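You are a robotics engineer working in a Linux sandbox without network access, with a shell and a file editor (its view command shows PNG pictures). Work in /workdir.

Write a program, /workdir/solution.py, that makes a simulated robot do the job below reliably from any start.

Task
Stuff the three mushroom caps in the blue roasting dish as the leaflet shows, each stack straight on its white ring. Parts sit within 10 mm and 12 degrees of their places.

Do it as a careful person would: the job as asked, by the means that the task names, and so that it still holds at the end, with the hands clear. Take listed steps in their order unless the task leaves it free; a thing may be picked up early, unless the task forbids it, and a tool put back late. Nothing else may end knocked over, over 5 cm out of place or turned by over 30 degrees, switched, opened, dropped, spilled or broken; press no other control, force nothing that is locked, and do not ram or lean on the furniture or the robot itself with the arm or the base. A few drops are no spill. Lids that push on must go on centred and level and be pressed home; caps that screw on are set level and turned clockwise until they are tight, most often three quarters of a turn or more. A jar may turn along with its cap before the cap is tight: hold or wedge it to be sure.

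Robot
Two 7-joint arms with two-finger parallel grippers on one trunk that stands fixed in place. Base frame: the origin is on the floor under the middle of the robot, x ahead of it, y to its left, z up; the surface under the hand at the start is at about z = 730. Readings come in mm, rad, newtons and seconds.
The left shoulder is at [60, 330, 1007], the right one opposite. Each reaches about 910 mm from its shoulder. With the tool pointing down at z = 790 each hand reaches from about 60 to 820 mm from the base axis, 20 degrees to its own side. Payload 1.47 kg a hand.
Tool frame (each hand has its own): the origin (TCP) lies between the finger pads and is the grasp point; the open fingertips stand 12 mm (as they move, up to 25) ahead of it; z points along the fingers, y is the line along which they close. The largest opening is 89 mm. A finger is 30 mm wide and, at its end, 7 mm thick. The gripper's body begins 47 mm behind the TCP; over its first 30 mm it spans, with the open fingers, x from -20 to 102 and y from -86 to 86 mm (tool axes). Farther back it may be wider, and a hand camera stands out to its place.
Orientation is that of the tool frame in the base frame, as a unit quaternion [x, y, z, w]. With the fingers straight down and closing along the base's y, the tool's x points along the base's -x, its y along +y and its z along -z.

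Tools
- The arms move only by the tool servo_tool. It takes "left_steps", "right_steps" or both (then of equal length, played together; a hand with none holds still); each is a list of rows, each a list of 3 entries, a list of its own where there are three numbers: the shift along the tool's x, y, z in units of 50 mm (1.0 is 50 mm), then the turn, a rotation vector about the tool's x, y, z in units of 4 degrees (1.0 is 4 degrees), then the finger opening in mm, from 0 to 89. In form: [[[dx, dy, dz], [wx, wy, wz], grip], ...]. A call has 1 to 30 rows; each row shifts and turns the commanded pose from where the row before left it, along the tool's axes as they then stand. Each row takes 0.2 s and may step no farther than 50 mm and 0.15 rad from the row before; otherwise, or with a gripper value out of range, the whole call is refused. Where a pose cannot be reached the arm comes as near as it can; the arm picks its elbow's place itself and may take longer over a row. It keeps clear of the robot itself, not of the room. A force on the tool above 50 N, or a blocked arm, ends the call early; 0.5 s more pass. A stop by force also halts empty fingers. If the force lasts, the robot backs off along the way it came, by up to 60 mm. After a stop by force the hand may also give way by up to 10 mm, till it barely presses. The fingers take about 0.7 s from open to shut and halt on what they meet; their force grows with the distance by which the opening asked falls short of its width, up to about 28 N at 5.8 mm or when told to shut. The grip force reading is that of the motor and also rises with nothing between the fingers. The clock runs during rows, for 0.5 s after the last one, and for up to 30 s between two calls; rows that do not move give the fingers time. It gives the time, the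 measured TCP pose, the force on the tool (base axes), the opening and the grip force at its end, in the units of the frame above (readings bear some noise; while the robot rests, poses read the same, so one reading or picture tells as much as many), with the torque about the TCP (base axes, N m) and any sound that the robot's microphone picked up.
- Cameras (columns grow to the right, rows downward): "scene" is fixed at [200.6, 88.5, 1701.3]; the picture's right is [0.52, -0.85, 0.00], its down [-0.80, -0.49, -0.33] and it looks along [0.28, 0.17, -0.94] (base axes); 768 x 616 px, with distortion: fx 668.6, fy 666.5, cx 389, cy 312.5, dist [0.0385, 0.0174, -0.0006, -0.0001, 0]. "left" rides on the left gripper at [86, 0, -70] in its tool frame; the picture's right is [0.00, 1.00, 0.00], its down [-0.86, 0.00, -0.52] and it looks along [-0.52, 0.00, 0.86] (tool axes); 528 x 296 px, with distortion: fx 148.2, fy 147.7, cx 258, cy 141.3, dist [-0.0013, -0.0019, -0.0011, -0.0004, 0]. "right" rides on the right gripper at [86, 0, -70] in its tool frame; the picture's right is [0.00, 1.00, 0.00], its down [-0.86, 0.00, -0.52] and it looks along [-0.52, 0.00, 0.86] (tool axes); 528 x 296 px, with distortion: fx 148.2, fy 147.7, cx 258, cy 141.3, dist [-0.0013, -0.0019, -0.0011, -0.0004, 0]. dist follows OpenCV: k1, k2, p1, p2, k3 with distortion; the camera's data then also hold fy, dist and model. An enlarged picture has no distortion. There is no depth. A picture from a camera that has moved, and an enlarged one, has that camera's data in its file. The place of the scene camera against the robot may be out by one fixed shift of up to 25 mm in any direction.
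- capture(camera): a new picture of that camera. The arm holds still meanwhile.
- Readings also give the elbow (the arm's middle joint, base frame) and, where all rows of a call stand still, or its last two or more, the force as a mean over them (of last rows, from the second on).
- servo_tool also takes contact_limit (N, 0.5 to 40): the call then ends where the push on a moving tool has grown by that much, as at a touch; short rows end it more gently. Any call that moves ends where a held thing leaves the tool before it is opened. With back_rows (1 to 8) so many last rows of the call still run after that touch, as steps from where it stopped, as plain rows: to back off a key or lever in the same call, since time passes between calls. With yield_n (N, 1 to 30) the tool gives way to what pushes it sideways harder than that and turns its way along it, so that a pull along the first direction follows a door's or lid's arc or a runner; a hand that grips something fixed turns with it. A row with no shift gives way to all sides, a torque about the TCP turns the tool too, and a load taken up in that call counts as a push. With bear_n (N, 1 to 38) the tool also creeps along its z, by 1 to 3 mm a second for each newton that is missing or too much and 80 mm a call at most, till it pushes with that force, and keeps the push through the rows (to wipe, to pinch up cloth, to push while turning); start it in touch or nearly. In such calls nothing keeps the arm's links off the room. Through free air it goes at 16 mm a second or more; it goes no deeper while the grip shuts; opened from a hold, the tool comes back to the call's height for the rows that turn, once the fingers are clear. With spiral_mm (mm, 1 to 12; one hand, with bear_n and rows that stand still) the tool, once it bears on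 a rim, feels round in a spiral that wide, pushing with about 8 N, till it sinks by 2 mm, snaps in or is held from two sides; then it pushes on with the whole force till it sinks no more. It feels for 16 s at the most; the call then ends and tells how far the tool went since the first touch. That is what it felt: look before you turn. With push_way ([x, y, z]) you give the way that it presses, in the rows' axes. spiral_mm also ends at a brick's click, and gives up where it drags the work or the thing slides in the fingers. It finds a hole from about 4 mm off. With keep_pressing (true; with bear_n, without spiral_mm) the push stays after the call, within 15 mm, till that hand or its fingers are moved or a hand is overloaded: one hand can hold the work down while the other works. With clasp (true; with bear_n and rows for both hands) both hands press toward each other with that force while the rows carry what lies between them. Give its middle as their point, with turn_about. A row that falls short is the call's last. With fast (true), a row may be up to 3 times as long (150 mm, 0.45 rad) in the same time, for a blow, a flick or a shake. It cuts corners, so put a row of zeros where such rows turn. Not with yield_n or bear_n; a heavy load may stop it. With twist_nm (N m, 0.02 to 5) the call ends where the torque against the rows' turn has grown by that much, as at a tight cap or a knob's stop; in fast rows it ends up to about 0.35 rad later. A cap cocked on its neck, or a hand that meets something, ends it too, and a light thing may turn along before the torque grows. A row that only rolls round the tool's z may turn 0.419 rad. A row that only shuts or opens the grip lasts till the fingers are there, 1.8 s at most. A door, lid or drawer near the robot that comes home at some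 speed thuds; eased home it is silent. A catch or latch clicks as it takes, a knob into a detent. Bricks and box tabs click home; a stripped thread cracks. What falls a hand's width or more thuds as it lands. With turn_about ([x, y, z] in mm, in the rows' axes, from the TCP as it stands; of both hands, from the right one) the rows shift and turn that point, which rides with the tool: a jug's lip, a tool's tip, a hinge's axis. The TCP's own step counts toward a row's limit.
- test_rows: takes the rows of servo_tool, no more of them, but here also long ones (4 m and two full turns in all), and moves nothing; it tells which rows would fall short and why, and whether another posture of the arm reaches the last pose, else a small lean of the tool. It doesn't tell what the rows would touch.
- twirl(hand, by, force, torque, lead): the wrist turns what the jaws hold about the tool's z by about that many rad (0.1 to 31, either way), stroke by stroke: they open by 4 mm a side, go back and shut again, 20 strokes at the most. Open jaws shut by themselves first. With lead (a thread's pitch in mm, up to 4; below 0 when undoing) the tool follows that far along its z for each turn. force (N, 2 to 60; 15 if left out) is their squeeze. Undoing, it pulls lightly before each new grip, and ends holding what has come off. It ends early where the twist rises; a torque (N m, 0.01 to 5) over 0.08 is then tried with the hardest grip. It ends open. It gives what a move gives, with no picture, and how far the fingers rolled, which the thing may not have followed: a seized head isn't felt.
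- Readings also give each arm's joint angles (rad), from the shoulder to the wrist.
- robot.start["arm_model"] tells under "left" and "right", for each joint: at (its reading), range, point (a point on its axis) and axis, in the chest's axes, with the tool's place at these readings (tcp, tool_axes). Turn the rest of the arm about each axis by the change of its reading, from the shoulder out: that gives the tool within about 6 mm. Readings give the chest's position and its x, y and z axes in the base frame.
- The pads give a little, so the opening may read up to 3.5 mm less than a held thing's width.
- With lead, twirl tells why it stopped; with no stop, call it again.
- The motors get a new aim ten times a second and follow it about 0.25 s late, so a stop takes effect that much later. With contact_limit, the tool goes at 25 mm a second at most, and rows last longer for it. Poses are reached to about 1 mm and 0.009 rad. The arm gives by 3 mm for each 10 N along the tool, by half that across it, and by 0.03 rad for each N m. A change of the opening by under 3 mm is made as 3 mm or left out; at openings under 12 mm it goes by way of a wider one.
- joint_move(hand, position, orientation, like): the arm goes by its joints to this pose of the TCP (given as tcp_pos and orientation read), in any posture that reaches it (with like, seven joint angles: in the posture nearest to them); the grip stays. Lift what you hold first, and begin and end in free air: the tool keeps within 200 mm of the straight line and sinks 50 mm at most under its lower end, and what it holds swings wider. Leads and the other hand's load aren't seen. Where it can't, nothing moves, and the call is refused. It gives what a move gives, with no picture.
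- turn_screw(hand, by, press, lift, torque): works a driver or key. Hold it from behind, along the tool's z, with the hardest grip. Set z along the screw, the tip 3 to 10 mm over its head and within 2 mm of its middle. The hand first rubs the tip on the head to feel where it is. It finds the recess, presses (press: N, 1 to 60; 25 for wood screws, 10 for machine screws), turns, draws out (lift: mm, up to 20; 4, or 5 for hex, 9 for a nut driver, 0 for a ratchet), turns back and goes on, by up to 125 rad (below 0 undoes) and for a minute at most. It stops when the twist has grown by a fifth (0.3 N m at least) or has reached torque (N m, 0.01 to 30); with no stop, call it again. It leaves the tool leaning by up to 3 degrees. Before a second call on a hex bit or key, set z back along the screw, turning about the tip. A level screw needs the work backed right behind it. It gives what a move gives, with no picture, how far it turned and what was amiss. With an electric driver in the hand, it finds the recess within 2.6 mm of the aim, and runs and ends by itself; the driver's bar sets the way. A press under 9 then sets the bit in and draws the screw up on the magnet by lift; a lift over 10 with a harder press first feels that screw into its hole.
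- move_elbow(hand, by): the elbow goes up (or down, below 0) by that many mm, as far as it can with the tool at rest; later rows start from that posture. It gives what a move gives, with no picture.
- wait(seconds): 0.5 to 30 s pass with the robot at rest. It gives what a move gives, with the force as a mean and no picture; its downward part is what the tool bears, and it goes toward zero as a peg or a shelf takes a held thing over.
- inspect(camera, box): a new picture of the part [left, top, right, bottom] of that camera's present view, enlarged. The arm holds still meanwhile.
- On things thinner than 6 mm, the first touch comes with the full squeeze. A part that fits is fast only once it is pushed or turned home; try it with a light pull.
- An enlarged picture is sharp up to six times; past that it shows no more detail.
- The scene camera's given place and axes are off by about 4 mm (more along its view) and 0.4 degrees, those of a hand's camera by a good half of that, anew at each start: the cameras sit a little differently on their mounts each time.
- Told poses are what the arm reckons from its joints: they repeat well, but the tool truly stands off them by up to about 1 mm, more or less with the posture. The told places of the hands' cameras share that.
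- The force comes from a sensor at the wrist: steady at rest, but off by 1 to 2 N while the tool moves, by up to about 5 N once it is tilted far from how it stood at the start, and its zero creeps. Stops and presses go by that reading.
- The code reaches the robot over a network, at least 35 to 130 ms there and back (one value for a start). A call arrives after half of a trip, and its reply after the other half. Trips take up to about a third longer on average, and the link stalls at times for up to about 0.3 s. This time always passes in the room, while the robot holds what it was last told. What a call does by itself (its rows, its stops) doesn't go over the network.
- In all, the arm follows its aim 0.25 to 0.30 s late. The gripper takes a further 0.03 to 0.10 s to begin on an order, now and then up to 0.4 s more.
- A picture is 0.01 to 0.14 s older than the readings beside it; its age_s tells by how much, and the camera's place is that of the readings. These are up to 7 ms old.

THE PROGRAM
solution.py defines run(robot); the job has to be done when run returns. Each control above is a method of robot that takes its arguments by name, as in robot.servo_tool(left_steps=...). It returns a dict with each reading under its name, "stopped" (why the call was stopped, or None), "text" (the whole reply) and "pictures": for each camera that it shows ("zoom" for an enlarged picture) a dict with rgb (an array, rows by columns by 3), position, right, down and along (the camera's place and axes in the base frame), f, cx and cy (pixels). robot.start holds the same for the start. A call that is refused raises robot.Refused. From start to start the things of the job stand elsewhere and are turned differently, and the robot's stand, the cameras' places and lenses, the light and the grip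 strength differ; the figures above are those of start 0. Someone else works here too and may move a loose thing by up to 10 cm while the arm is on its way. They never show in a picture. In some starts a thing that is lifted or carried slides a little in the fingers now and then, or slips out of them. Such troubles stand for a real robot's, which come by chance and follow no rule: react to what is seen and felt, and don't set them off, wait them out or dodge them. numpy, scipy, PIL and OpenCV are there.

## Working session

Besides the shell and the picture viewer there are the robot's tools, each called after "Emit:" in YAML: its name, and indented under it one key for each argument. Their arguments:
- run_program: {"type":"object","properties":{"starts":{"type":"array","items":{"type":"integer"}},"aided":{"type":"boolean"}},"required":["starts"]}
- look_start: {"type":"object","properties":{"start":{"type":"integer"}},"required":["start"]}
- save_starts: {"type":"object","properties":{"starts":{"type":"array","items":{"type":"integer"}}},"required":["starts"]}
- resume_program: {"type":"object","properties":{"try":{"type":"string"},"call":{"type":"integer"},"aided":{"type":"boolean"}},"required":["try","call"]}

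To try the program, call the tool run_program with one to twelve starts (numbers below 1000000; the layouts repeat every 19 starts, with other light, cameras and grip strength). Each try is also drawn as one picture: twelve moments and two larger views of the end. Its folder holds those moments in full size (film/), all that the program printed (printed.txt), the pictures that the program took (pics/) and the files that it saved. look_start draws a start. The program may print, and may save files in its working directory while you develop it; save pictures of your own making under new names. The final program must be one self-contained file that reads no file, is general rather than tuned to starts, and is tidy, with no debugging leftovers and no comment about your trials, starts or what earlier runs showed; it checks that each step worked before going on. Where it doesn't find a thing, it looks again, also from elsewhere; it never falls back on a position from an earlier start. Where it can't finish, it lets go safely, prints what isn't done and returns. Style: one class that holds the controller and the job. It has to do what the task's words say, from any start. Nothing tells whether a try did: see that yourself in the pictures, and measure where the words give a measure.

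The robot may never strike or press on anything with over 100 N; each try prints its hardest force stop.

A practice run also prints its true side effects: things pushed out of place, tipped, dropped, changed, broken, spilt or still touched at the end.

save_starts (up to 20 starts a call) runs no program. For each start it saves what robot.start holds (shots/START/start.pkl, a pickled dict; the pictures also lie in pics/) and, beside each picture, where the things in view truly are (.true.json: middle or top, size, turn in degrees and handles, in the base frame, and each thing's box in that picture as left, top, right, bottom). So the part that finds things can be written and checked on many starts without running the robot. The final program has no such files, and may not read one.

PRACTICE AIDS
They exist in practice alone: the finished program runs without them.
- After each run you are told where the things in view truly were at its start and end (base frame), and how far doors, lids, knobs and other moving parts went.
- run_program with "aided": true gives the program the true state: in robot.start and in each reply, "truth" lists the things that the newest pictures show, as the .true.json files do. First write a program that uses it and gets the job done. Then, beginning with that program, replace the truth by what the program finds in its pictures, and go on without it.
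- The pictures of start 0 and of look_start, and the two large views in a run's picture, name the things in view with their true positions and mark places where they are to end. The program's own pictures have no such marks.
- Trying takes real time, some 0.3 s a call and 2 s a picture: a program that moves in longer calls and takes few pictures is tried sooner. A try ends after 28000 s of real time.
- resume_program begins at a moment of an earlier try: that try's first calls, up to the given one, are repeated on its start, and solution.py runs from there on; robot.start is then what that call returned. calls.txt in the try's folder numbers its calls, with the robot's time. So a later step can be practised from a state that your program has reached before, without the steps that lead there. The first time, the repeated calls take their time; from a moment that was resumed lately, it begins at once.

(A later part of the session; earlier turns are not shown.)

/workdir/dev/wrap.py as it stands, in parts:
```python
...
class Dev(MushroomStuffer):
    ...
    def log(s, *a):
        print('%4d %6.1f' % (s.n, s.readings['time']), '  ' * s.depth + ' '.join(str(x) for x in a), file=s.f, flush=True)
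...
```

```bash
cd /workdir; sed -n 790,1113p dev/main.py
```

```text
        kinds = due + [part.kind for part in seat.stack[::-1]] + ["ring"]
        seat.stack.append(Record(kind=kinds[0], centre=self.place_of(kinds[0], seat), normal=UP))
        views = self.look(seat.stack[-1].centre, PARTS[kinds[0]].radius + 8)
        seat.stack.pop()
        self.forget(seat.astray)
        if seat.known and seat.stack:
            cap = self.measure("stuffed cap", views, seat.stack[0].centre, (5, 5, 1, 0.03, 0.03))
            seat.cap_out = cap is not None and 7.5 < apart(cap.centre, seat.centre) < 30
            if seat.cap_out and seat.pushes < MOST_PUSHES and self.push_cap(cap, seat):
                return self.read_seat(seat)
        for kind in kinds:
            below = Record(centre=seat.centre, stack=seat.stack[:max(0, (("ring",) + LAYERS).index(kind) - 1)])
            place = self.place_of(kind, below)
            found = self.measure(kind, views, place, (7, 7, 1, 0, 0) if kind == "ring" else (5, 5, 3, 0.05, 0.05))
            if found is None or found.centre[2] < place[2] - 6:
                continue
            if kind == "ring":
                seat.centre = found.centre
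            elif kind not in due and not seat.known:
                self.shift_seat(seat, seat.centre + found.centre - seat.stack[len(below.stack)].centre)
            elif not self.sits_well(found, place, below, min(6.5 + seat.mends / 2, 9.0)):
                seat.astray = Record(**vars(found), shunned=seat.shunned, misses=0)
                self.loose.append(seat.astray)
            seat.stack = below.stack + ([] if kind == "ring" or seat.astray else [found])
            seat.known = True
            return True
        return False

    @staticmethod
    def sits_well(part, place, seat, tolerance):
        """Whether a part is over the ring and the part below it, and has sunk to its height."""
        offset = max(apart(part.centre, other.centre) for other in [seat] + seat.stack[-1:])
        return part.centre[2] < place[2] + 5.5 and offset < tolerance

    def sort_parts(self, found):
        """Keeps the likeliest of the spotted things, as many of each kind as are still to be stacked."""
        earlier, self.loose = self.loose, [seat.astray for seat in self.seats if seat.astray]
        for part in found:
            seated = any(apart(part.centre, seat.centre) < (25 if part.kind in ("patty", "tomato") else 40)
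                         for seat in self.seats)
            twice = any(apart(part.centre, other.centre) < 32 for other in self.loose)
            covered = self.tall[1][tuple(self.cells(part.centre))] > TABLE
            wanted = sum(len(seat.stack) <= LAYERS.index(part.kind) for seat in self.seats)
            if not (seated or twice or covered) and len(self.loose_parts(part.kind)) < wanted:
                self.loose.append(part)
                for other in earlier:
                    if other.kind == part.kind and apart(part.centre, other.centre) < 15:
                        part.shunned, part.misses = other.shunned, other.misses

    def loose_parts(self, kind):
        return [part for part in self.loose if part.kind == kind]

    def forget(self, part):
        self.loose = [other for other in self.loose if other is not part]
        for seat in self.seats:
            if seat.astray is part:
                seat.astray = None

    def check_hold(self, hand):
        """Sees whether the part is still between the fingers, and notes how it sits there."""
        hold, (position, axes) = self.held, self.pose(hand)
        centre, normal = position + axes @ hold.centre, axes @ hold.normal
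        view = self.snap(hand, centre, PARTS[hold.kind].radius + 25)

        def prior(centres, normals):
            shift, lean = (centres - centre) @ axes, (normals - normal) @ axes
            return ((shift / [70, 12, 70]) ** 2).sum(1) + ((lean / [2.0, 0.8, 2.0]) ** 2).sum(1)

        found = self.fit(hold.kind, [view], centre, normal, (3, 3, 3, 0.15, 0.15), prior)
        if found.quality < PARTS[hold.kind].sure + 0.1 or np.linalg.norm(found.centre - centre) > 18:
            if self.settle_jaws(hand) < FELT:
                self.held = None
            return self.held is not None
        # One picture tells the direction of the part far better than its distance.
        centre = view.position + unit(found.centre - view.position) * np.linalg.norm(centre - view.position)
        self.held = Record(kind=hold.kind, centre=(centre - position) @ axes,
                           normal=found.normal @ axes if angle(found.normal, normal) > 18 else hold.normal)
        return True

    def seat_shift(self, hand, target):
        """How far off this hand sees the seat, past the held part; None if no seat is where it was measured."""
        view = self.snap(hand)
        self.cover(view, rims(self.held))
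        for seat in sorted(self.seats, key=lambda seat: apart(seat.centre, target.centre)):
            top = seat.stack[-1] if seat.stack else Record(kind="ring", centre=seat.centre)
            centre = np.r_[top.centre[:2], self.place_of(top.kind, seat)[2]]
            found = self.fit(top.kind, [view], centre, spread=(3, 3, 0, 0, 0))
            enough = PARTS[top.kind].sure + (-0.06 if seat is target else 0.08)
            if found.quality > enough and apart(found.centre, centre) < 6.5:
                return (found.centre - centre) * (0.7 if seat is target and found.sure else 0.0)
        return None

    # ----------------------------------------------------------------- the job

    def settle_jaws(self, hand):
        """Waits till the fingers rest and gives their mean force."""
        widths, forces = [], []
        while len(widths) < 10 and (len(widths) < 4 or np.ptp(widths[-4:]) > 0.9 or np.ptp(forces[-4:]) > 3):
            self.call("wait", seconds=0.5)
            widths.append(self.readings[f"{hand}_grip_width"])
            forces.append(self.readings[f"{hand}_gripper_force"])
        return np.mean(forces[-4:])

    def squeeze(self, hand, part):
        """Shuts the fingers no further than it takes to feel the part, as soft food dents."""
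        wide, grip, _ = PARTS[part.kind].openings
        for opening in range(grip - (part.misses > 0), grip - 3, -1):
            if self.opening[hand] < wide:
                self.set_jaws(hand, wide)
            self.set_jaws(hand, opening)
            if self.settle_jaws(hand) > (2 * FELT if opening == grip else FELT):
                return True
        return False

    def let_go(self, hand, kind, way=UP):
        self.held = None
        self.set_jaws(hand, PARTS[kind].openings[2])
        self.call("wait", seconds=0.5)
        position, axes = self.pose(hand)
        self.move(hand, [(position + 14 * way, axes)], step=3.5)
        self.move(hand, [(position + HOVER * way, axes)], step=15.0)

    def pick(self, part, seat):
        """Takes a located part in a way that also serves for the seat; gives the plan, or None."""
        shape = PARTS[part.kind]
        for plan in self.shortlist(self.transfer_plans([part], [seat])[0, 0]):
            hand, (position, axes) = plan.hand, plan.pose
            self.use(hand)
            if self.travel(hand, (position + HOVER * part.normal, axes), then=[plan.pose]):
                break
        else:
            return None
        self.set_jaws(hand, shape.openings[0])
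        view = self.snap(hand, part.centre, shape.radius + 30)
        seen = self.fit(part.kind, [view], part.centre, part.normal, (3, 3, 0, 0, 0))
        if seen.quality < 0.8 * shape.sure or apart(seen.centre, part.centre) > 5:
            return None
        position = position + (seen.centre - part.centre) / 2
        hover = position + HOVER * part.normal, axes
        self.move(hand, [(position + (shape.height / 2 + shape.bite + 8) * part.normal, axes)], step=12.0)
        self.move(hand, [(position, axes)], step=2.0, contact_limit=2.5)
        short = (self.pose(hand)[0] - position) @ part.normal
        if self.readings["stopped"] and short < 3:
            self.move(hand, [(position + (short + 2) * part.normal, axes)])
        if short >= 3 or part.misses:
            part.shunned.append(axes[:, 1])
        if short >= 3 or not self.squeeze(hand, part):
            self.set_jaws(hand, shape.openings[0])
            self.move(hand, [hover], step=8.0)
            return None
        plan.pose = self.pose(hand)
        self.held = plan.hold
        self.forget(part)
        if any(self.move(hand, [hover], step=6.0) for _ in range(3)) and self.check_hold(hand):
            return plan
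        self.loose.append(part)
        if self.held:
            self.put_back(hand, plan.pose, part)
        return None

    def carry(self, hand, goal):
        """Brings the held part to a pose, looking at it whenever the hand is stopped on the way."""
        for _ in range(6):
            if self.travel(hand, goal):
                return True
            if not self.check_hold(hand):
                break
        return False

    def put_back(self, hand, pose, part):
        position, axes = pose
        if self.carry(hand, (position + HOVER * part.normal, axes)):
            self.move(hand, [(position + 2 * part.normal, axes)], step=3.0, contact_limit=2.0)
            self.let_go(hand, part.kind, part.normal)
        elif self.held:
            self.set_down(hand)

    def set_down(self, hand):
        """Lowers the held part gently onto whatever is beneath it."""
        position, axes = self.pose(hand)
        room = (position + rims(self.held) @ axes.T)[:, 2].min() - TABLE
        self.move(hand, [(position - room * UP, axes)], step=4.0, contact_limit=2.0)
        self.let_go(hand, self.held.kind)

    def deliver(self, plan, part, seat):
        """Carries the held part along the front of the dish and sets it on the seat."""
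        hand, maps = plan.hand, self.height_maps(seat.stack)
        place = self.place_plan(hand, self.held, seat, maps)
        (position, axes), staging = self.pose(hand), place.staging
        behind = (staging[0] - position) @ self.dish.front
        # A leaning tool that is drawn in and swept sideways flips the wrist, so it goes round the corner upright.
        corner = position + behind * self.dish.front + 20 * UP, self.upright(hand, axes)
        corners = [corner] if behind > 40 and part.kind != "cap" else []
        shift = self.seat_shift(hand, seat) if all(self.carry(hand, pose) for pose in corners + [staging]) else None
        if not (self.held and self.check_hold(hand)):
            return False
        if shift is not None:
            place = self.place_plan(hand, self.held, seat, maps, np.array([place.yaw]), shift)
        if shift is None or not (self.reachable(hand, [place.above, place.pose])
                                 and any(self.move(hand, [place.above], step=18.0) for _ in range(4))):
            self.put_back(hand, plan.pose, part)
            part.shunned.append(plan.pose[1][:, 1])
            self.loose.append(part)
            return False
        position, axes = place.pose
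        self.move(hand, [(position + 8 * UP, axes)], step=6.0, contact_limit=3.0)
        for _ in range(3):
            self.move(hand, [(position - 3 * UP * (part.kind == "cap"), axes)], step=1.5, contact_limit=2.0)
            if "left the tool" not in (self.readings["stopped"] or ""):
                break
        self.let_go(hand, part.kind)
        return True

    def stack_one(self, part, seat):
        """Tries to bring one part to a seat and tells whether the known places still hold."""
        if not self.locate(part):
            return False
        plan = self.pick(part, seat)
        if plan is None:
            part.misses += 1
            return part.misses % 3 > 0
        if not self.deliver(plan, part, seat):
            for other in self.seats:
                other.known = False
            return False
        return self.read_seat(seat) and (len(seat.stack) > self.level or seat.astray is not None)

    def slide(self, patty, seat):
        """Draws a patty to the middle of its cap under light fingertips, as no finger fits in beside it."""
        opening, maps = 16, self.height_maps(seat.stack + [patty])
        touch = Record(kind="patty", centre=UP * (tip_reach(opening) + PARTS["patty"].height / 2), normal=-UP)
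        way = ((seat.centre + seat.stack[-1].centre) / 2 - patty.centre) * [1, 1, 0]
        for plan in self.shortlist([self.place_plan(hand, touch, seat, maps) for hand in SIDES]):
            hand, axes = plan.hand, plan.pose[1]
            top = patty.centre - axes @ touch.centre
            self.use(hand)
            self.set_jaws(hand, opening)
            if self.travel(hand, (top + 30 * UP, axes), then=[(top, axes), plan.pose]):
                self.move(hand, [(top + 12 * UP, axes)], step=6.0, contact_limit=2.0)
                self.move(hand, [(top - 4 * UP, axes)], step=1.5, contact_limit=2.0)
                self.move(hand, [(self.pose(hand)[0] + way, axes)], step=1.0, bear_n=3.0)
                self.move(hand, [(self.pose(hand)[0] + HOVER * UP, axes)], step=8.0)
                return True
        return False

    def push_cap(self, cap, seat):
        """Pushes a cap that has ridden out of its ring back in, with the fingers against its rim."""
        seat.pushes += 1
        opening, outward = 12, unit((cap.centre - seat.centre) * [1, 1, 0])
        end = np.r_[seat.centre[:2], DISH.rim + 4 + tip_reach(opening)] + (PARTS["cap"].radius + 14) * outward
        begin = end + (apart(cap.centre, seat.centre) + 8) * outward
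        square = turn((np.arctan2(outward[1], outward[0]) + np.arange(4)[:, None] * np.pi / 2) * UP) @ DOWN
        crowding = self.crowding(self.height_maps(seat.stack), self.hand_points(opening), begin[None], square)
        plans = [Record(cost=cost, hand=hand, axes=axes) for hand in SIDES for axes, cost in
                 zip(square, crowding + self.strain(hand, np.tile(begin, (4, 1)), square) + self.effort(hand, square))]
        for plan in self.shortlist(plans):
            hand, axes = plan.hand, plan.axes
            self.use(hand)
            self.set_jaws(hand, opening)
            if self.travel(hand, (begin + HOVER * UP, axes), then=[(begin, axes), (end, axes)]):
                if self.move(hand, [(begin, axes)], step=4.0, contact_limit=2.5):
                    self.move(hand, [(end, axes)], step=1.5, contact_limit=5.0)
                self.move(hand, [(begin, axes), (begin + HOVER * UP, axes)], step=8.0)
                return True
        return False

    def mend(self, seat):
        """Sets right a part that lies badly on its seat and tells whether the known places still hold."""
        part = seat.astray
        seat.mends += 1
        in_cap = part.kind == "patty" and apart(part.centre, seat.stack[-1].centre) < 24
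        known = self.slide(part, seat) if in_cap else self.stack_one(part, seat)
        self.forget(part)
        seat.known = known
        return known and self.read_seat(seat)

    def stack_all(self):
        """Works layer by layer, surveying anew after every surprise, and tells whether all is well at a last look."""
        known, checked = False, False
        for _ in range(45):
            self.level = min(len(seat.stack) for seat in self.seats)
            if self.level == len(LAYERS):
                if checked:
                    return True
                known = checked = all([self.read_seat(seat) for seat in self.seats])
                if not known:
                    self.survey()
                continue
            checked = False
            seats = [seat for seat in self.seats if len(seat.stack) == self.level]
            for part in self.loose_parts(LAYERS[self.level]):
                if known and not self.shortlist(self.pick_plans(part)):
                    self.locate(part)
            parts = self.loose_parts(LAYERS[self.level])
            astray = [seat for seat in seats if seat.astray]
            if not (known and parts):
                if self.surveys >= MOST_SURVEYS:
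                    break
                known = self.survey()
            elif astray:
                known = self.mend(astray[0])
            else:
                known = self.stack_one(*self.choose(parts[:len(seats)], seats))
        return False

    def run(self):
        done = False
        try:
            done = self.stack_all()
        except self.robot.Refused as refusal:
            print(f"The robot refused a call: {refusal}")
            if self.held:
                self.set_down(self.hand)
        for hand in SIDES:
            self.park(hand)
        for number, seat in enumerate(self.seats, 1):
            if seat.cap_out:
                print(f"Not done: stack {number} is off its ring.")
            if not done:
                print(f"Not done: stack {number} lacks its {', '.join(LAYERS[len(seat.stack):]) or 'last check'}.")


def run(robot):
    MushroomStuffer(robot).run()
```

```bash
cd /workdir; sed -n 30,140p runs/033_start268/log.txt | cut -c1-210
```

```text
 115  134.2 < stack_one True cpu 3.0 
 115  134.2 > stack_one cap [ 417.  -142.   741.7] -> [579.9  31.5 737.3]
 124  140.8   fit locate cap 3 q 0.72 [ 421.  -139.4  745.5] tilt 0 from guess [4.  2.6 3.9] err [ 1.  -0.4  0.5] tt 0 
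 124  140.8   > pick 
 128  145.1     fit pick cap 1 q 0.72 [ 420.9 -138.9  745.5] tilt 0 from guess [-0.2  0.5  0. ] err [0.9 0.1 0.5] tt 0 
 135  154.8     jaws 9 11.5 force 8.98
 137  157.1     fit check_hold cap 1 q 0.55 [ 420.8 -140.3  783.4] tilt 4 from guess [-0.1 -0.9 -4.3] err [-1.2  0.7 -4.6] tt 0 
 141  161.7     jaws 9 11.5 force 8.62
 141  161.7   < pick ('right', 'cost 1.3', array([  0. , -43.5,  28.6]), array([-0., -0., -1.]), 'yaw -140') cpu 0.4 
 141  161.7   > deliver 
 144  164.9     fit seat_shift ring 1 q 0.55 [580.5  30.8 737. ] tilt 0 from guess [ 0.6 -0.6  0. ] err [ 1.5 -0.2  0. ] tt 0 
 145  164.9     fit check_hold cap 1 q 0.56 [471.5  24.8 794.1] tilt 4 from guess [ 0.3 -1.1 -3.9] err [-0.5 -0.2 -3.9] tt 1 
 149  169.8     jaws 9 11.5 force 8.57
 153  176.5     STOP right stopped in row 7 (right hand): the force on the tool changed by as much as was asked; the commanded pose now l [608.   -2.8 779.1]
 157  181.3   < deliver True cpu 0.4 
 157  181.3   > read_seat (array([579.9,  31.5, 737.3]), [], True)
 170  196.8     fit read_seat cap 3 q 0.67 [580.9  29.9 749.4] tilt 1 from guess [ 1.  -1.6 -1.1] err [-0.1 -0.1 -0.6] tt 0 
 170  196.8   < read_seat True cpu 0.6 
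 170  196.8 < stack_one True cpu 3.3 
 170  196.8 > stack_one cap [417.  102.  741.7] -> [576.2 136.9 737.2]
 179  202.3   fit locate cap 3 q 0.72 [420.7 104.8 746.4] tilt 1 from guess [3.7 2.8 4.7] err [ 0.7 -0.2  1.4] tt 0 
 179  202.3   > pick 
 183  208.3     fit pick cap 1 q 0.72 [420.2 104.3 746.1] tilt 0 from guess [-0.5 -0.5  0. ] err [ 0.2 -0.7  1.1] tt 0 
 185  212.5     STOP left stopped in row 10 (left hand): the force on the tool changed by as much as was asked; the commanded pose now l [420.1  61.4 776. ]
 191  218.9     jaws 9 9.2 force 0.15
 197  225.4     jaws 8 10.0 force 4.35
 199  227.5     fit check_hold cap 1 q 0.27 [413.9 104.7 794.3] tilt 10 from guess [-5.8  0.1  6.3] err [-5.1 85.7  9.3] tt 1 
 203  232.1     jaws 8 10.0 force 3.80
 203  232.1   < pick ('left', 'cost 2.5', array([  0. , -43.5,  28.6]), array([-0., -0., -1.]), 'yaw 180') cpu 0.4 
 203  232.1   > deliver 
 206  234.1     fit seat_shift ring 1 q 0.56 [577.  137.6 737. ] tilt 0 from guess [0.8 0.7 0. ] err [1.7 1.6 0. ] tt 0 
 207  234.1     fit check_hold cap 1 q 0.26 [472.4 128.6 804.9] tilt 3 from guess [ 5.6 -4.6  5.8] err [61.4 60.6  9.9] tt 0 
 211  239.0     jaws 8 10.0 force 4.08
 214  243.4     STOP left stopped in row 7 (left hand): the force on the tool changed by as much as was asked; the commanded pose now li [548.6 104.4 794.9]
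 215  244.6     STOP left stopped in row 3 (left hand): the force on the tool changed by as much as was asked; the commanded pose now li [549.2 104.2 794. ]
 219  249.2   < deliver True cpu 0.4 
 219  249.2   > read_seat (array([576.2, 136.9, 737.2]), [], True)
 229  254.9     fit read_seat cap 3 q 0.57 [577.5 136.  734.3] tilt 7 from guess [  1.4  -0.9 -16.2] err [ 60.5  67.  -33.7] tt 5 
 229  254.9     fit read_seat ring 3 q 0.68 [576.1 137.9 736.2] tilt 0 from guess [-0.1  1.  -0.8] err [ 0.7  1.9 -0.8] tt 0 
 229  254.9   < read_seat True cpu 0.9 
 229  254.9 < stack_one False cpu 3.5 
 229  254.9 > survey 
 258  289.3 < survey True cpu 7.0 [('tomato', [315.0, -68.0, 746.0], 1.0), ('tomato', [285.0, 118.0, 746.0], 0.99), ('cheese', [317.0, -210.0, 747.0], 0.94), ('cheese', [317.0, -144.0, 747.0], 0.93), ('cheese',
 258  289.3 > stack_one cap [525.   70.  741.7] -> [576.1 137.9 736.2]
 267  301.9   fit locate cap 3 q 0.48 [518.3  71.5 762.8] tilt 12 from guess [-6.7  1.5 21.1] err [ 1.3  2.5 -5.2] tt 5 
 267  301.9   fit locate cap 3 q 0.73 [517.   69.1 768.5] tilt 4 from guess [-1.3 -2.4  5.7] err [0.  0.1 0.5] tt 5 
 267  301.9   tilt 4 true 5 
 267  301.9   > pick 
 271  306.4     fit pick cap 1 q 0.76 [516.8  69.1 768.5] tilt 4 from guess [-0.2 -0.   0. ] err [-0.2  0.1  0.5] tt 5 
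 278  315.9     jaws 9 11.5 force 8.65
 280  318.0     fit check_hold cap 1 q 0.70 [516.2  74.1 804.2] tilt 6 from guess [ 2.7  3.8 -6.6] err [ 5.2  2.1 -4.8] tt 5 
 280  318.0   < pick ('left', 'cost 2.5', array([  0. , -43.5,  28.6]), array([-0., -0., -1.]), 'yaw 40') cpu 0.4 
 280  318.0   > deliver 
 283  321.8     fit seat_shift ring 1 q 0.56 [576.8 137.5 737. ] tilt 0 from guess [ 0.7 -0.3  0. ] err [1.5 1.6 0. ] tt 0 
 284  321.8     fit check_hold cap 1 q 0.63 [463.7 136.3 794.7] tilt 5 from guess [-2.5  2.3 -3.3] err [-3.3  2.3 -3.3] tt 2 
 288  329.0     STOP left stopped in row 8 (left hand): the force on the tool changed by as much as was asked; the commanded pose now li [552.5 107.5 781.1]
 292  333.7   < deliver True cpu 0.3 
 292  333.7   > read_seat (array([576.1, 137.9, 736.2]), [], True)
 302  340.7     fit read_seat cap 3 q 0.77 [579.  137.2 750.4] tilt 0 from guess [ 2.9 -0.7 -0.1] err [-0.   0.2  0.4] tt 0 
 302  340.7   < read_seat True cpu 0.5 
 302  340.7 < stack_one True cpu 3.2 
 302  340.7 > stack_one patty [ 411.  -296.   745.7] -> [583.9 -75.1 736.9]
 315  356.0   fit locate patty 3 q 0.66 [ 415.3 -299.8  744.4] tilt 12 from guess [ 4.3 -3.8 -1.3] err [ 1.3 -0.8 -0.6] tt 13 
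 315  356.0   tilt 12 true 13 
 315  356.0   > pick 
 319  363.6     fit pick patty 1 q 0.68 [ 415.4 -298.7  744.4] tilt 12 from guess [ 0.1  1.1 -0. ] err [ 1.4  0.3 -0.6] tt 13 
 326  373.2     jaws 55 55.2 force 1.20
 328  375.2     fit check_hold patty 1 q 0.84 [ 416.2 -308.4  782.3] tilt 8 from guess [ 1.4 -0.2 -2.7] err [ 1.2 -1.4 -2.7] tt 13 
 328  375.2   < pick ('right', 'cost 0.6', array([-0.,  0., 18.]), array([ 0.,  0., -1.]), 'yaw -90') cpu 0.7 
 328  375.2   > deliver 
 331  379.2     fit seat_shift cap 1 q 0.81 [585.1 -79.3 750.5] tilt 0 from guess [ 1.  -1.1  0. ] err [ 1.1 -1.3 -0.5] tt 1 
 332  379.2     fit check_hold patty 1 q 0.77 [473.5 -81.6 787.6] tilt 4 from guess [-1.8  0.2 -2.7] err [-1.5 -0.6 -3.4] tt 2 
 340  389.3   < deliver True cpu 0.3 
 340  389.3   > read_seat (array([583.9, -75.1, 736.9]), ['cap'], True)
 350  395.1     fit read_seat stuffed cap 3 q 0.65 [586.9 -78.9 750.8] tilt 4 from guess [ 2.8 -0.7  0.6] err [ 2.9 -1.9 -0.2] tt 0 
 350  395.1     fit read_seat patty 3 q 0.64 [586.2 -78.7 759.1] tilt 6 from guess [ 2.  -0.6  0.6] err [ 1.2 -1.7  0.1] tt 0 
 350  395.1   < read_seat True cpu 0.8 
 350  395.1 < stack_one True cpu 4.4 
 350  395.1 > stack_one patty [ 527.  -282.   745.7] -> [579.9  31.5 737.3]
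 359  401.1   fit locate patty 3 q 0.63 [ 530.4 -282.3  747.7] tilt 0 from guess [ 3.4 -0.3  2. ] err [ 1.4 -1.3  0.7] tt 0 
 359  401.1   > pick 
 363  406.2     fit pick patty 1 q 0.62 [ 530.3 -281.6  747.7] tilt 0 from guess [-0.1  0.7 -0. ] err [ 1.3 -0.6  0.7] tt 0 
 370  415.7     jaws 55 55.6 force 1.60
 372  417.8     fit check_hold patty 1 q 0.73 [ 528.1 -285.2  786.4] tilt 4 from guess [-1.8 -2.4 -2.8] err [ 0.1 -2.2 -2.6] tt 2 
 372  417.8   < pick ('right', 'cost 1.3', array([-0.,  0., 18.]), array([ 0.,  0., -1.]), 'yaw -160') cpu 0.6 
 372  417.8   > deliver 
 377  423.3     fit seat_shift cap 1 q 0.83 [590.6  20.3 750.5] tilt 0 from guess [ 9.8 -9.6  0. ] err [ 0.6 -1.7 -2.5] tt 6 
 377  423.3     fit seat_shift cap 1 q 0.66 [581.  137.7 750.5] tilt 0 from guess [2.  0.5 0. ] err [2.  0.7 0.5] tt 0 
 378  423.3     fit check_hold patty 1 q 0.70 [469.   26.1 786.4] tilt 3 from guess [-2.1  0.1 -2.5] err [-1.  -0.9 -2.6] tt 2 
 386  433.4   < deliver True cpu 0.5 
 386  433.4   > read_seat (array([579.9,  31.5, 737.3]), ['cap'], True)
 399  449.9     fit read_seat stuffed cap 3 q 0.66 [590.3  22.5 752.2] tilt 3 from guess [ 9.4 -7.4  2.8] err [ 1.3  0.5 -0.8] tt 6 
 399  449.9     fit read_seat stuffed cap 3 q 0.66 [590.3  22.5 752.3] tilt 3 from guess [ 0. -0.  0.] err [ 1.3  0.5 -0.7] tt 6 
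 399  449.9     > push_cap (array([590.3,  22.5, 752.2]), array([579.9,  31.5, 737.3]))
 405  464.7     < push_cap True cpu 0.1 
 405  464.7     > read_seat (array([579.9,  31.5, 737.3]), ['cap'], True)
 415  472.4       fit read_seat stuffed cap 3 q 0.67 [578.   32.9 750.6] tilt 4 from guess [-2.9  3.   1.2] err [ 1.  -0.1 -0.4] tt 0 
 415  472.4       fit read_seat patty 3 q 0.65 [567.   40.9 758.9] tilt 10 from guess [-13.9  11.    0.4] err [-2.   1.9 -0.1] tt 0 
 415  472.4       fit read_seat patty 3 q 0.65 [567.   40.8 759. ] tilt 11 from guess [-0.  -0.2  0.2] err [-2.   1.8  0. ] tt 0 
 415  472.4     < read_seat True cpu 1.1 
 415  472.4   < read_seat True cpu 2.0 
 415  472.4 < stack_one True cpu 5.4 
 424  478.4 fit locate patty 3 q 0.59 [568.   38.4 762.6] tilt 16 from guess [ 1.  -2.3  3.6] err [-1.  -0.6  3.6] tt 0 
 424  478.4 > mend ('patty', array([566.6,  37.6, 756.8]), array([579.9,  31.5, 737.3]))
 424  478.4   > slide (array([566.6,  37.6, 756.8]), array([579.9,  31.5, 737.3]), array([580.9,  29.9, 749.4]))
 429  489.8     STOP left stopped in row 9 (left hand): the force on the tool changed by as much as was asked; the commanded pose now li [566.4  38.2 792.9]
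 431  495.4   < slide True cpu 0.1 
 431  495.4   > read_seat (array([579.9,  31.5, 737.3]), ['cap'], True)
 441  501.3     fit read_seat stuffed cap 3 q 0.66 [577.7  31.8 750. ] tilt 5 from guess [-3.1  1.9  0.6] err [-0.3 -1.2 -0. ] tt 0 
 441  501.3     fit read_seat patty 3 q 0.68 [580.3  32.6 757.4] tilt 3 from guess [-0.6  2.7 -1.1] err [-1.7 -0.4 -0.6] tt 0 
 441  501.3   < read_seat True cpu 0.8 
```

```bash
cd /workdir; ls runs/033_start268 runs/033_start268/pics | head -60; cat runs/033_start268/moves.txt | head -60; cat dev/wrap.py | head -120
```

```text
runs/033_start268:
calls.txt
film
film.png
fits.pkl
log.txt
moves.txt
pics
printed.txt
solution.py

runs/033_start268/pics:
000_left.json
000_left.png
000_right.json
000_right.png
000_scene.json
000_scene.png
011_scene.json
011_scene.png
013_right.json
013_right.png
015_right.json
015_right.png
018_right.json
018_right.png
020_right.json
020_right.png
027_left.json
027_left.png
030_left.json
030_left.png
032_left.json
032_left.png
034_left.json
034_left.png
037_left.json
037_left.png
039_left.json
039_left.png
049_zoom.json
049_zoom.png
052_zoom.json
052_zoom.png
055_zoom.json
055_zoom.png
065_zoom.json
065_zoom.png
068_zoom.json
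068_zoom.png
071_zoom.json
071_zoom.png
075_zoom.json
075_zoom.png
078_zoom.json
078_zoom.png
081_zoom.json
081_zoom.png
085_zoom.json
085_zoom.png
test every row is in reach
2 1.1 servo_tool left 2 [ 400.4   99.6 1014.2] yaw 0 lean 0 F [-0.3, 0.2, -0.7] w 89 88.8 0.0 elb [47.0, 334.9, 1304.0] J [ 0.5 -0.2  0.   2.1  0.   1.2 -2.6]  []
3 4.5 servo_tool left 13 [ 249.4  570.  1021.4] yaw 90 lean 0 F [0.1, -0.2, -0.3] w 89 88.8 0.0 elb [-98.0, 324.8, 1258.9] J [-0.2 -0.7 -0.5  2.4 -0.3  1.4 -2.1]  []
4 5.6 joint_move left 0 [ 251.   571.1 1018. ] yaw 90 lean 0 F [-0.2, -0.2, -0.1] w 89 88.8 0.1 elb [-116.0, 356.0, 1246.0] J [-0.  -0.8 -0.6  2.4 -0.4  1.4 -2. ]  []
test every row is in reach
6 6.5 servo_tool right 1 [ 400.2 -299.7 1055.5] yaw -0 lean 0 F [-0.2, -0.1, 0.1] w 89 88.8 0.0 elb [13.8, -475.9, 1262.0] J [ 1.  -0.7 -0.7  2.2 -0.4  1.5 -2.6]  []
7 9.8 servo_tool right 13 [ 249.2 -570.4 1021.2] yaw -90 lean 0 F [0.2, 0.0, 0.3] w 89 88.8 0.0 elb [-141.7, -413.9, 1208.9] J [ 0.2 -0.9 -0.8  2.4 -0.6  1.6 -1.8]  []
8 10.9 joint_move right 0 [ 250.7 -570.6 1018.2] yaw -90 lean 0 F [-0.1, 0.1, 0.0] w 89 88.8 0.0 elb [-117.0, -356.2, 1244.9] J [-0.  -0.8 -0.6  2.4 -0.4  1.4 -2. ]  []
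9 10.9 capture left 0 [ 251.   570.9 1017.9] yaw 90 lean 0 F [-0.3, 0.3, -0.1] w 89 88.8 0.0 elb [-116.0, 356.0, 1246.0] J [-0.  -0.8 -0.6  2.4 -0.4  1.4 -2. ]  []
10 14.6 servo_tool right 13 [ 361.  -244.5  990.1] yaw -0 lean 0 F [0.0, 0.4, -0.2] w 89 88.8 0.1 elb [-21.1, -428.7, 1276.0] J [ 0.7 -0.6 -0.4  2.5 -0.2  1.2 -2.6]  []
11 14.6 capture right 0 [ 361.  -244.5  990.1] yaw -0 lean 0 F [0.0, 0.4, -0.2] w 89 88.8 0.1 elb [-21.1, -428.7, 1276.0] J [ 0.7 -0.6 -0.4  2.5 -0.2  1.2 -2.6]  []
12 15.5 servo_tool right 1 [ 360.3 -205.5  990.1] yaw -0 lean 0 F [-0.1, 0.2, 0.1] w 89 88.8 0.0 elb [-6.1, -418.9, 1282.9] J [ 0.8 -0.5 -0.3  2.4 -0.2  1.2 -2.6]  []
13 15.5 capture right 0 [ 360.3 -205.5  990.1] yaw -0 lean 0 F [-0.1, 0.2, 0.1] w 89 88.8 0.0 elb [-6.1, -418.9, 1282.9] J [ 0.8 -0.5 -0.3  2.4 -0.2  1.2 -2.6]  []
14 17.2 servo_tool right 4 [ 510.3 -246.   989.7] yaw -0 lean 0 F [0.2, 0.2, -0.1] w 89 88.8 0.1 elb [98.9, -332.0, 1302.0] J [ 0.8 -0.1 -0.6  2.  -0.   1.2 -2.9]  []
15 17.2 capture right 0 [ 510.3 -246.   989.7] yaw -0 lean 0 F [0.2, 0.2, -0.1] w 89 88.8 0.1 elb [98.9, -332.0, 1302.0] J [ 0.8 -0.1 -0.6  2.  -0.   1.2 -2.9]  []
16 18.2 servo_tool right 1 [ 509.7 -204.6  990.3] yaw -0 lean 0 F [0.2, -0.1, 0.2] w 89 88.8 0.1 elb [105.2, -321.1, 1301.0] J [ 0.8 -0.  -0.5  2.  -0.   1.2 -2.9]  []
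17 18.2 capture right 0 [ 509.7 -204.6  990.3] yaw -0 lean 0 F [0.2, -0.1, 0.2] w 89 88.8 0.1 elb [105.2, -321.1, 1301.0] J [ 0.8 -0.  -0.5  2.  -0.   1.2 -2.9]  []
test every row is in reach
19 20.8 servo_tool right 3 [ 399.4 -205.1  989.3] yaw 0 lean 0 F [0.4, 0.2, -0.1] w 89 88.8 0.1 elb [22.1, -396.1, 1294.9] J [ 0.8 -0.4 -0.4  2.4 -0.2  1.2 -2.6]  []
20 24.0 servo_tool right 13 [ 248.9 -568.8 1021.2] yaw -90 lean 0 F [0.0, 0.2, 0.1] w 89 88.8 0.1 elb [-122.0, -359.9, 1241.1] J [-0.  -0.8 -0.6  2.4 -0.5  1.4 -2. ]  []
21 24.9 joint_move right 0 [ 250.4 -570.8 1018.5] yaw -90 lean 0 F [0.0, -0.4, 0.2] w 89 88.8 0.0 elb [-117.1, -356.0, 1245.0] J [-0.  -0.8 -0.6  2.4 -0.4  1.4 -2. ]  []
22 28.1 servo_tool left 13 [360.6 234.7 990.6] yaw 0 lean 0 F [0.0, 0.2, -0.5] w 89 88.8 0.0 elb [-19.0, 425.9, 1276.9] J [ 0.7 -0.6 -0.4  2.5 -0.2  1.2 -2.6]  []
23 28.1 capture left 0 [360.6 234.7 990.6] yaw 0 lean 0 F [0.0, 0.2, -0.5] w 89 88.8 0.0 elb [-19.0, 425.9, 1276.9] J [ 0.7 -0.6 -0.4  2.5 -0.2  1.2 -2.6]  []
24 29.0 servo_tool left 1 [359.6 195.2 990.7] yaw -0 lean 0 F [-0.5, 0.3, -0.4] w 89 88.8 0.1 elb [-3.1, 414.8, 1285.2] J [ 0.8 -0.5 -0.3  2.4 -0.2  1.2 -2.6]  []
25 29.0 capture left 0 [359.6 195.2 990.7] yaw -0 lean 0 F [-0.5, 0.3, -0.4] w 89 88.8 0.1 elb [-3.1, 414.8, 1285.2] J [ 0.8 -0.5 -0.3  2.4 -0.2  1.2 -2.6]  []
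26 31.4 servo_tool left 4 [360.9  36.  990. ] yaw 0 lean 0 F [-0.3, 0.3, 0.0] w 89 88.8 0.1 elb [64.9, 334.8, 1305.0] J [ 0.9 -0.2 -0.1  2.2 -0.   1.2 -2.3]  []
27 31.4 capture left 0 [360.9  36.  990. ] yaw 0 lean 0 F [-0.3, 0.3, 0.0] w 89 88.8 0.1 elb [64.9, 334.8, 1305.0] J [ 0.9 -0.2 -0.1  2.2 -0.   1.2 -2.3]  []
28 32.4 servo_tool left 1 [360.2  -5.4 990.2] yaw 0 lean 0 F [-0.4, 0.1, 0.0] w 89 88.8 0.0 elb [81.0, 309.0, 1303.0] J [ 0.9 -0.1 -0.1  2.1 -0.   1.2 -2.3]  []
29 32.4 capture left 0 [360.2  -5.4 990.2] yaw 0 lean 0 F [-0.4, 0.1, 0.0] w 89 88.8 0.0 elb [81.0, 309.0, 1303.0] J [ 0.9 -0.1 -0.1  2.1 -0.   1.2 -2.3]  []
30 34.7 servo_tool left 4 [498.6  73.8 988.9] yaw 0 lean 0 F [-0.2, 0.0, -0.4] w 89 88.8 0.0 elb [129.9, 280.9, 1291.9] J [ 0.8  0.1 -0.2  1.8  0.   1.2 -2.6]  []
31 34.7 capture left 0 [498.6  73.8 988.9] yaw 0 lean 0 F [-0.2, 0.0, -0.4] w 89 88.8 0.0 elb [129.9, 280.9, 1291.9] J [ 0.8  0.1 -0.2  1.8  0.   1.2 -2.6]  []
32 36.4 servo_tool left 1 [501.7  37.  990.4] yaw -0 lean 0 F [-0.2, 0.2, -0.2] w 89 88.8 0.1 elb [144.0, 264.1, 1285.0] J [ 0.8  0.2 -0.2  1.7  0.1  1.2 -2.6]  []
33 36.4 capture left 0 [501.7  37.  990.4] yaw -0 lean 0 F [-0.2, 0.2, -0.2] w 89 88.8 0.1 elb [144.0, 264.1, 1285.0] J [ 0.8  0.2 -0.2  1.7  0.1  1.2 -2.6]  []
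test every row is in reach
35 45.6 servo_tool left 3 [399.7  36.4 990.2] yaw -0 lean 0 F [0.0, 0.0, -0.4] w 89 88.8 0.1 elb [83.1, 314.1, 1303.1] J [ 0.8 -0.1 -0.1  2.1 -0.   1.2 -2.4]  []
36 49.6 servo_tool left 13 [ 249.9  568.7 1019.4] yaw 90 lean 0 F [-0.3, 0.1, -0.3] w 89 88.8 0.0 elb [-130.1, 375.9, 1232.1] J [ 0.1 -0.8 -0.7  2.4 -0.5  1.5 -2. ]  []
37 51.3 joint_move left 0 [ 250.8  570.2 1018.4] yaw 90 lean 0 F [-0.3, 0.1, 0.1] w 89 88.8 0.1 elb [-118.1, 357.1, 1243.9] J [-0.  -0.8 -0.6  2.4 -0.4  1.4 -2. ]  []
test every row is in reach
39 55.5 servo_tool right 13 [ 623.2 -158.1  841.8] yaw -140 lean 0 F [0.0, -0.1, -0.2] w 89 88.8 0.0 elb [241.9, -262.0, 1233.0] J [ 0.4  0.5 -0.1  1.7  0.1  0.9 -0.5]  []
40 55.5 inspect right 0 [ 623.2 -158.1  841.8] yaw -140 lean 0 F [0.0, -0.1, -0.2] w 89 88.8 0.0 elb [241.9, -262.0, 1233.0] J [ 0.4  0.5 -0.1  1.7  0.1  0.9 -0.5]  []
test every row is in reach
42 57.6 servo_tool right 2 [565.4 -88.7 836.9] yaw -140 lean 0 F [-0.1, 0.2, -0.5] w 89 88.8 0.0 elb [214.1, -247.8, 1248.0] J [ 0.5  0.4 -0.1  1.8  0.   0.9 -0.3]  []
43 57.6 inspect right 0 [565.4 -88.7 836.9] yaw -140 lean 0 F [-0.1, 0.2, -0.5] w 89 88.8 0.0 elb [214.1, -247.8, 1248.0] J [ 0.5  0.4 -0.1  1.8  0.   0.9 -0.3]  []
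test every row is in reach
45 59.7 servo_tool right 2 [509.5 -22.1 838.7] yaw -140 lean 0 F [0.2, 0.2, 0.1] w 89 88.8 0.0 elb [192.0, -234.9, 1256.8] J [ 0.6  0.4 -0.   1.9  0.   0.8 -0.1]  []
46 59.7 inspect right 0 [509.5 -22.1 838.7] yaw -140 lean 0 F [0.2, 0.2, 0.1] w 89 88.8 0.0 elb [192.0, -234.9, 1256.8] J [ 0.6  0.4 -0.   1.9  0.   0.8 -0.1]  []
test every row is in reach
48 63.1 servo_tool right 4 [398.1 -21.8 969.5] yaw -140 lean 0 F [0.1, 0.2, 0.0] w 89 88.8 0.1 elb [89.8, -303.0, 1302.0] J [ 0.7 -0.   0.   2.1 -0.   1.1  0. ]  []
49 66.3 servo_tool right 12 [ 250.  -569.6 1018.4] yaw -90 lean 0 F [0.1, 0.4, 0.3] w 89 88.8 0.0 elb [-149.9, -464.1, 1170.9] J [ 0.4 -1.1 -0.8  2.4 -0.7  1.7 -1.7]  []
50 67.6 joint_move right 0 [ 250.4 -569.9 1017.9] yaw -90 lean 0 F [0.1, 0.1, -0.1] w 89 88.8 0.0 elb [-116.9, -354.8, 1244.9] J [-0.  -0.8 -0.6  2.4 -0.4  1.4 -2. ]  []
test every row is in reach
52 72.0 servo_tool left 18 [619.3 108.9 839.3] yaw 140 lean 0 F [-0.7, 0.1, -0.6] w 89 88.8 0.0 elb [249.1, 256.0, 1225.0] J [ 0.4  0.6  0.   1.6  0.   0.9 -0.3]  []
53 72.0 inspect left 0 [619.3 108.9 839.3] yaw 140 lean 0 F [-0.7, 0.1, -0.6] w 89 88.8 0.0 elb [249.1, 256.0, 1225.0] J [ 0.4  0.6  0.   1.6  0.   0.9 -0.3]  []
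test every row is in reach
55 73.5 servo_tool left 2 [561.2  39.2 839. ] yaw 140 lean 0 F [-0.4, -0.1, 0.0] w 89 88.8 0.0 elb [224.0, 238.9, 1238.1] J [ 0.5  0.5  0.   1.7 -0.   0.9 -0.2]  []
56 73.5 inspect left 0 [561.2  39.2 839. ] yaw 140 lean 0 F [-0.4, -0.1, 0.0] w 89 88.8 0.0 elb [224.0, 238.9, 1238.1] J [ 0.5  0.5  0.   1.7 -0.   0.9 -0.2]  []
test every row is in reach
58 74.9 servo_tool left 2 [503.3 -28.6 837.8] yaw 140 lean 0 F [-0.6, 0.3, -0.2] w 89 88.8 0.0 elb [205.1, 222.0, 1244.0] J [ 0.6  0.5  0.1  1.8 -0.   0.9  0. ]  []
59 74.9 inspect left 0 [503.3 -28.6 837.8] yaw 140 lean 0 F [-0.6, 0.3, -0.2] w 89 88.8 0.0 elb [205.1, 222.0, 1244.0] J [ 0.6  0.5  0.1  1.8 -0.   0.9  0. ]  []
test every row is in reach


# ======================= dev wrapper =======================
import pickle, time, traceback, sys
NAMES = {'cap': 'mushroom cap', 'patty': 'lamb patty', 'tomato': 'tomato slice', 'cheese': 'goat cheese round', 'ring': 'roasting dish', 'stuffed cap': 'mushroom cap'}
np.set_printoptions(precision=1, suppress=True, linewidth=200)
class Dev(MushroomStuffer):
    def __init__(s, robot):
        s.f = open('log.txt', 'w'); s.g = open('moves.txt', 'w'); s.n = 0; s.fits = []; s.depth = 0; s.picn = 0
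        super().__init__(robot)
    def log(s, *a):
        print('%4d %6.1f' % (s.n, s.readings['time']), '  ' * s.depth + ' '.join(str(x) for x in a), file=s.f, flush=True)
    def call(s, control, **k):
        r = super().call(control, **k); s.n += 1
        h = k.get('camera') or k.get('hand') or ('left' if 'left_steps' in k else 'right' if 'right_steps' in k else s.hand)
        if h not in SIDES: h = 'left'
        rd = s.readings; p, R = s.pose(h)
        print(s.n, rd['time'], control, h, len(k.get(h + '_steps', [])), p, 'yaw %.0f lean %.0f' % (np.degrees(s.heading(h, R)[0]), np.degrees(np.linalg.norm(s.heading(h, R)[1]))), 'F', rd[h + '_wrist_force'], 'w', s.opening[h], rd[h + '_grip_width'], rd[h + '_gripper_force'], 'elb', rd[h + '_elbow'], 'J', np.round(rd[h + '_joint angles'], 1), r.get('stopped') or '', [x for x in r if 'sound' in x and r[x]] and r.get('sound', ''), file=s.g, flush=True)
        if r.get('stopped'): s.log('STOP', h, r['stopped'][:110], p)
        for key in r:
            if 'sound' in key and r[key]: s.log('SOUND', r[key])
        return r
    def reachable(s, hand, corners):
        ok = super().reachable(hand, corners); s.n += 1
        if not ok: s.log('unreachable', hand, corners[-1][0], 'J', np.round(s.readings[hand + '_joint angles'], 1), s.last_test[30:130] if hasattr(s, 'last_test') else '')
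        return ok
    def move(s, hand, corners, step=40.0, **o):
        ok = super().move(hand, corners, step, **o)
        if not ok and not s.readings['stopped']: s.log('SHORT', hand, corners[-1][0], s.pose(hand)[0])
        return ok
    def true(s, kind, centre):
        T = [t for t in s.readings.get('truth') or [] if t['name'] == NAMES[kind]]
        if not T: return None
        if kind == 'ring':
            t = T[0]; a = np.radians(t['yaw']); T = [dict(centre=np.r_[np.array(t['centre'][:2]) + i * 105 * np.array([np.cos(a), np.sin(a)]), 737], tilt=0) for i in (-1, 0, 1)]
        return min(T, key=lambda t: np.linalg.norm(np.array(t['centre']) - centre))
    def fit(s, kind, views, centre, normal=UP, spread=(6, 6, 6, .25, .25), prior=None, **k):
        r = super().fit(kind, views, centre, normal, spread, prior, **k)
        if sys._getframe(1).f_code.co_name in ('settle_tilt', '<listcomp>'): return r
        t = s.true(kind, r.centre); who = sys._getframe(1).f_code.co_name; who = sys._getframe(2).f_code.co_name if who == 'measure' else who
        s.log('fit', who, kind, len(views), 'q %.2f' % r.quality, r.centre, 'tilt %.0f' % angle(r.normal, UP), 'from guess', r.centre - centre, ('err %s tt %s' % (r.centre - t['centre'], t['tilt'])) if t else '', getattr(r, 'note', ''))
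        s.fits.append(dict(n=s.n, who=who, kind=kind, centre=centre, normal=normal, spread=spread, result=r, truth=s.readings.get('truth'), views=[{k: (v if k != 'clear' else np.packbits(v > .5)) for k, v in vars(w).items() if k not in ('tone', 'rgb')} | dict(jpg=cv2.imencode('.png', w.rgb)[1]) for w in views]))
        return r
    def settle_tilt(s, found, views):
        r = super().settle_tilt(found, views); t = s.true(r.kind, r.centre)
        d = angle(r.normal, UP); tt = min(t['tilt'], 180 - t['tilt']) if t else d
        if d > 0 or tt > 3: s.log('tilt %.0f true %s' % (d, tt), 'TILTWRONG' if abs(d - tt) > 6 else '')
        return r
def traced(name, show):
    def method(s, *a, **k):
        t = time.process_time(); s.log('>', name, show(s, *a)); s.depth += 1
        try: r = getattr(MushroomStuffer, name)(s, *a, **k)
        finally: s.depth -= 1
        s.log('<', name, r if isinstance(r, (bool, np.bool_, float)) or r is None else 'ok' if not hasattr(r, 'hand') else (r.hand, 'cost %.1f' % r.cost, r.hold.centre, r.hold.normal, 'yaw %.0f' % np.degrees(s.heading(r.hand, r.pose[1])[0])), 'cpu %.1f' % (time.process_time() - t),
              [(p.kind, p.centre.round().tolist(), round(float(getattr(p, 'score', 0)), 2)) for p in s.loose] if name == 'survey' else '')
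        return r
    setattr(Dev, name, method)
traced('survey', lambda s: '')
traced('stack_one', lambda s, p, seat: f'{p.kind} {p.centre} -> {seat.centre}')
traced('pick', lambda s, p, seat: '')
traced('deliver', lambda s, *a: '')
traced('put_back', lambda s, *a: '')
traced('slide', lambda s, p, seat: (p.centre, seat.centre, seat.stack[-1].centre))
traced('push_cap', lambda s, c, seat: (c.centre, seat.centre))
traced('mend', lambda s, seat: (seat.astray.kind, seat.astray.centre, seat.centre))
traced('read_seat', lambda s, seat: (seat.centre, [p.kind for p in seat.stack], seat.known))
_settle = MushroomStuffer.settle_jaws
def settle(s, hand):
    r = _settle(s, hand); s.log('jaws', s.opening[hand], s.readings[hand + '_grip_width'], 'force %.2f' % r); return r
Dev.settle_jaws = settle
class Spy:
    def __init__(s, robot): s._r = robot; s.job = None
    def __getattr__(s, k): return getattr(s._r, k)
    def test_rows(s, **k):
        r = s._r.test_rows(**k); s.job.last_test = r['text']; print('test', r['text'][:150], file=s.job.g); return r
def run(robot):
    spy = Spy(robot); job = Dev(spy); spy.job = job
    try: job.run()
    except Exception: job.log(traceback.format_exc()); print(traceback.format_exc()[-600:])
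    job.log('END', job.mount_errors)
    pickle.dump(job.fits, open('fits.pkl', 'wb'))
```

```bash
cd /workdir; python3 - <<'E'
import glob,re,collections
import numpy as np
D=collections.defaultdict(list)
for f in sorted(glob.glob('runs/0[23]*/log.txt')):
    for l in open(f):
        m=re.search(r'fit check_hold (\w+) 1 q ([\d.]+) .* err \[(.*?)\]',l)
        if m:
            e=np.array(m.group(3).split(),float)
            D[m.group(1)].append((float(m.group(2)),np.linalg.norm(e),f.split('/')[1],l.split()[0]))
for k,v in D.items():
    good=sorted(x for x in v if x[1]<15)
    bad=sorted((x for x in v if x[1]>=15),reverse=True)
    print(k,len(good),'lowest good',[(x[0],x[2],x[3]) for x in good[:6]])
    print('   bad',len(bad),[(x[0],round(x[1]),x[2],x[3]) for x in bad[:12]])
E
```

```text
cap 501 lowest good [(0.48, '024_start204', '248'), (0.5, '021_start126', '195'), (0.5, '022_start160', '82'), (0.51, '022_start154', '373'), (0.51, '021_start133', '168'), (0.51, '033_start284', '126')]
   bad 20 [(0.49, 61, '022_start154', '233'), (0.4, 24, '031_start255', '129'), (0.37, 66, '021_start138', '136'), (0.34, 130, '033_start282', '93'), (0.34, 31, '024_start133', '223'), (0.3, 87, '022_start165', '93'), (0.3, 87, '024_start203', '355'), (0.3, 43, '025_start204', '183'), (0.28, 52, '025_start143', '135'), (0.27, 86, '033_start268', '199'), (0.26, 87, '033_start268', '207'), (0.25, 92, '027_start146', '189')]
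patty 527 lowest good [(0.55, '031_start255', '353'), (0.56, '031_start251', '251'), (0.58, '033_start270', '274'), (0.59, '020_start118', '326'), (0.6, '028_start204', '226'), (0.6, '024_start204', '301')]
   bad 27 [(0.4, 47, '021_start129', '413'), (0.39, 40, '022_start152', '414'), (0.37, 38, '033_start282', '451'), (0.36, 53, '024_start204', '430'), (0.33, 35, '027_start144', '385'), (0.31, 43, '027_start146', '481'), (0.3, 71, '031_start249', '343'), (0.3, 39, '020_start125', '318'), (0.3, 38, '021_start147', '274'), (0.3, 37, '024_start203', '585'), (0.29, 46, '027_start144', '508'), (0.29, 40, '021_start144', '365')]
tomato 473 lowest good [(0.81, '022_start154', '797'), (0.87, '024_start202', '487'), (0.87, '021_start123', '367'), (0.88, '031_start256', '381'), (0.88, '033_start282', '559'), (0.92, '024_start201', '477')]
   bad 9 [(0.67, 16, '033_start283', '502'), (0.41, 32, '033_start282', '532'), (0.37, 33, '020_start117', '431'), (0.35, 54, '031_start253', '518'), (0.34, 65, '027_start204', '475'), (0.29, 67, '033_start282', '613'), (0.22, 66, '033_start280', '477'), (0.21, 91, '031_start247', '503'), (0.18, 136, '021_start144', '443')]
cheese 444 lowest good [(0.4, '024_start202', '709'), (0.53, '033_start276', '626'), (0.54, '031_start247', '774'), (0.54, '021_start126', '613'), (0.55, '033_start270', '547'), (0.56, '031_start259', '610')]
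   bad 19 [(0.66, 15, '020_start116', '685'), (0.61, 19, '025_start223', '775'), (0.61, 16, '020_start122', '540'), (0.59, 20, '025_start143', '701'), (0.59, 17, '027_start143', '659'), (0.59, 17, '031_start262', '594'), (0.59, 16, '020_start122', '595'), (0.58, 18, '027_start223', '563'), (0.58, 17, '024_start205', '690'), (0.58, 17, '020_start128', '684'), (0.57, 18, '021_start143', '586'), (0.57, 16, '027_start204', '908')]
```

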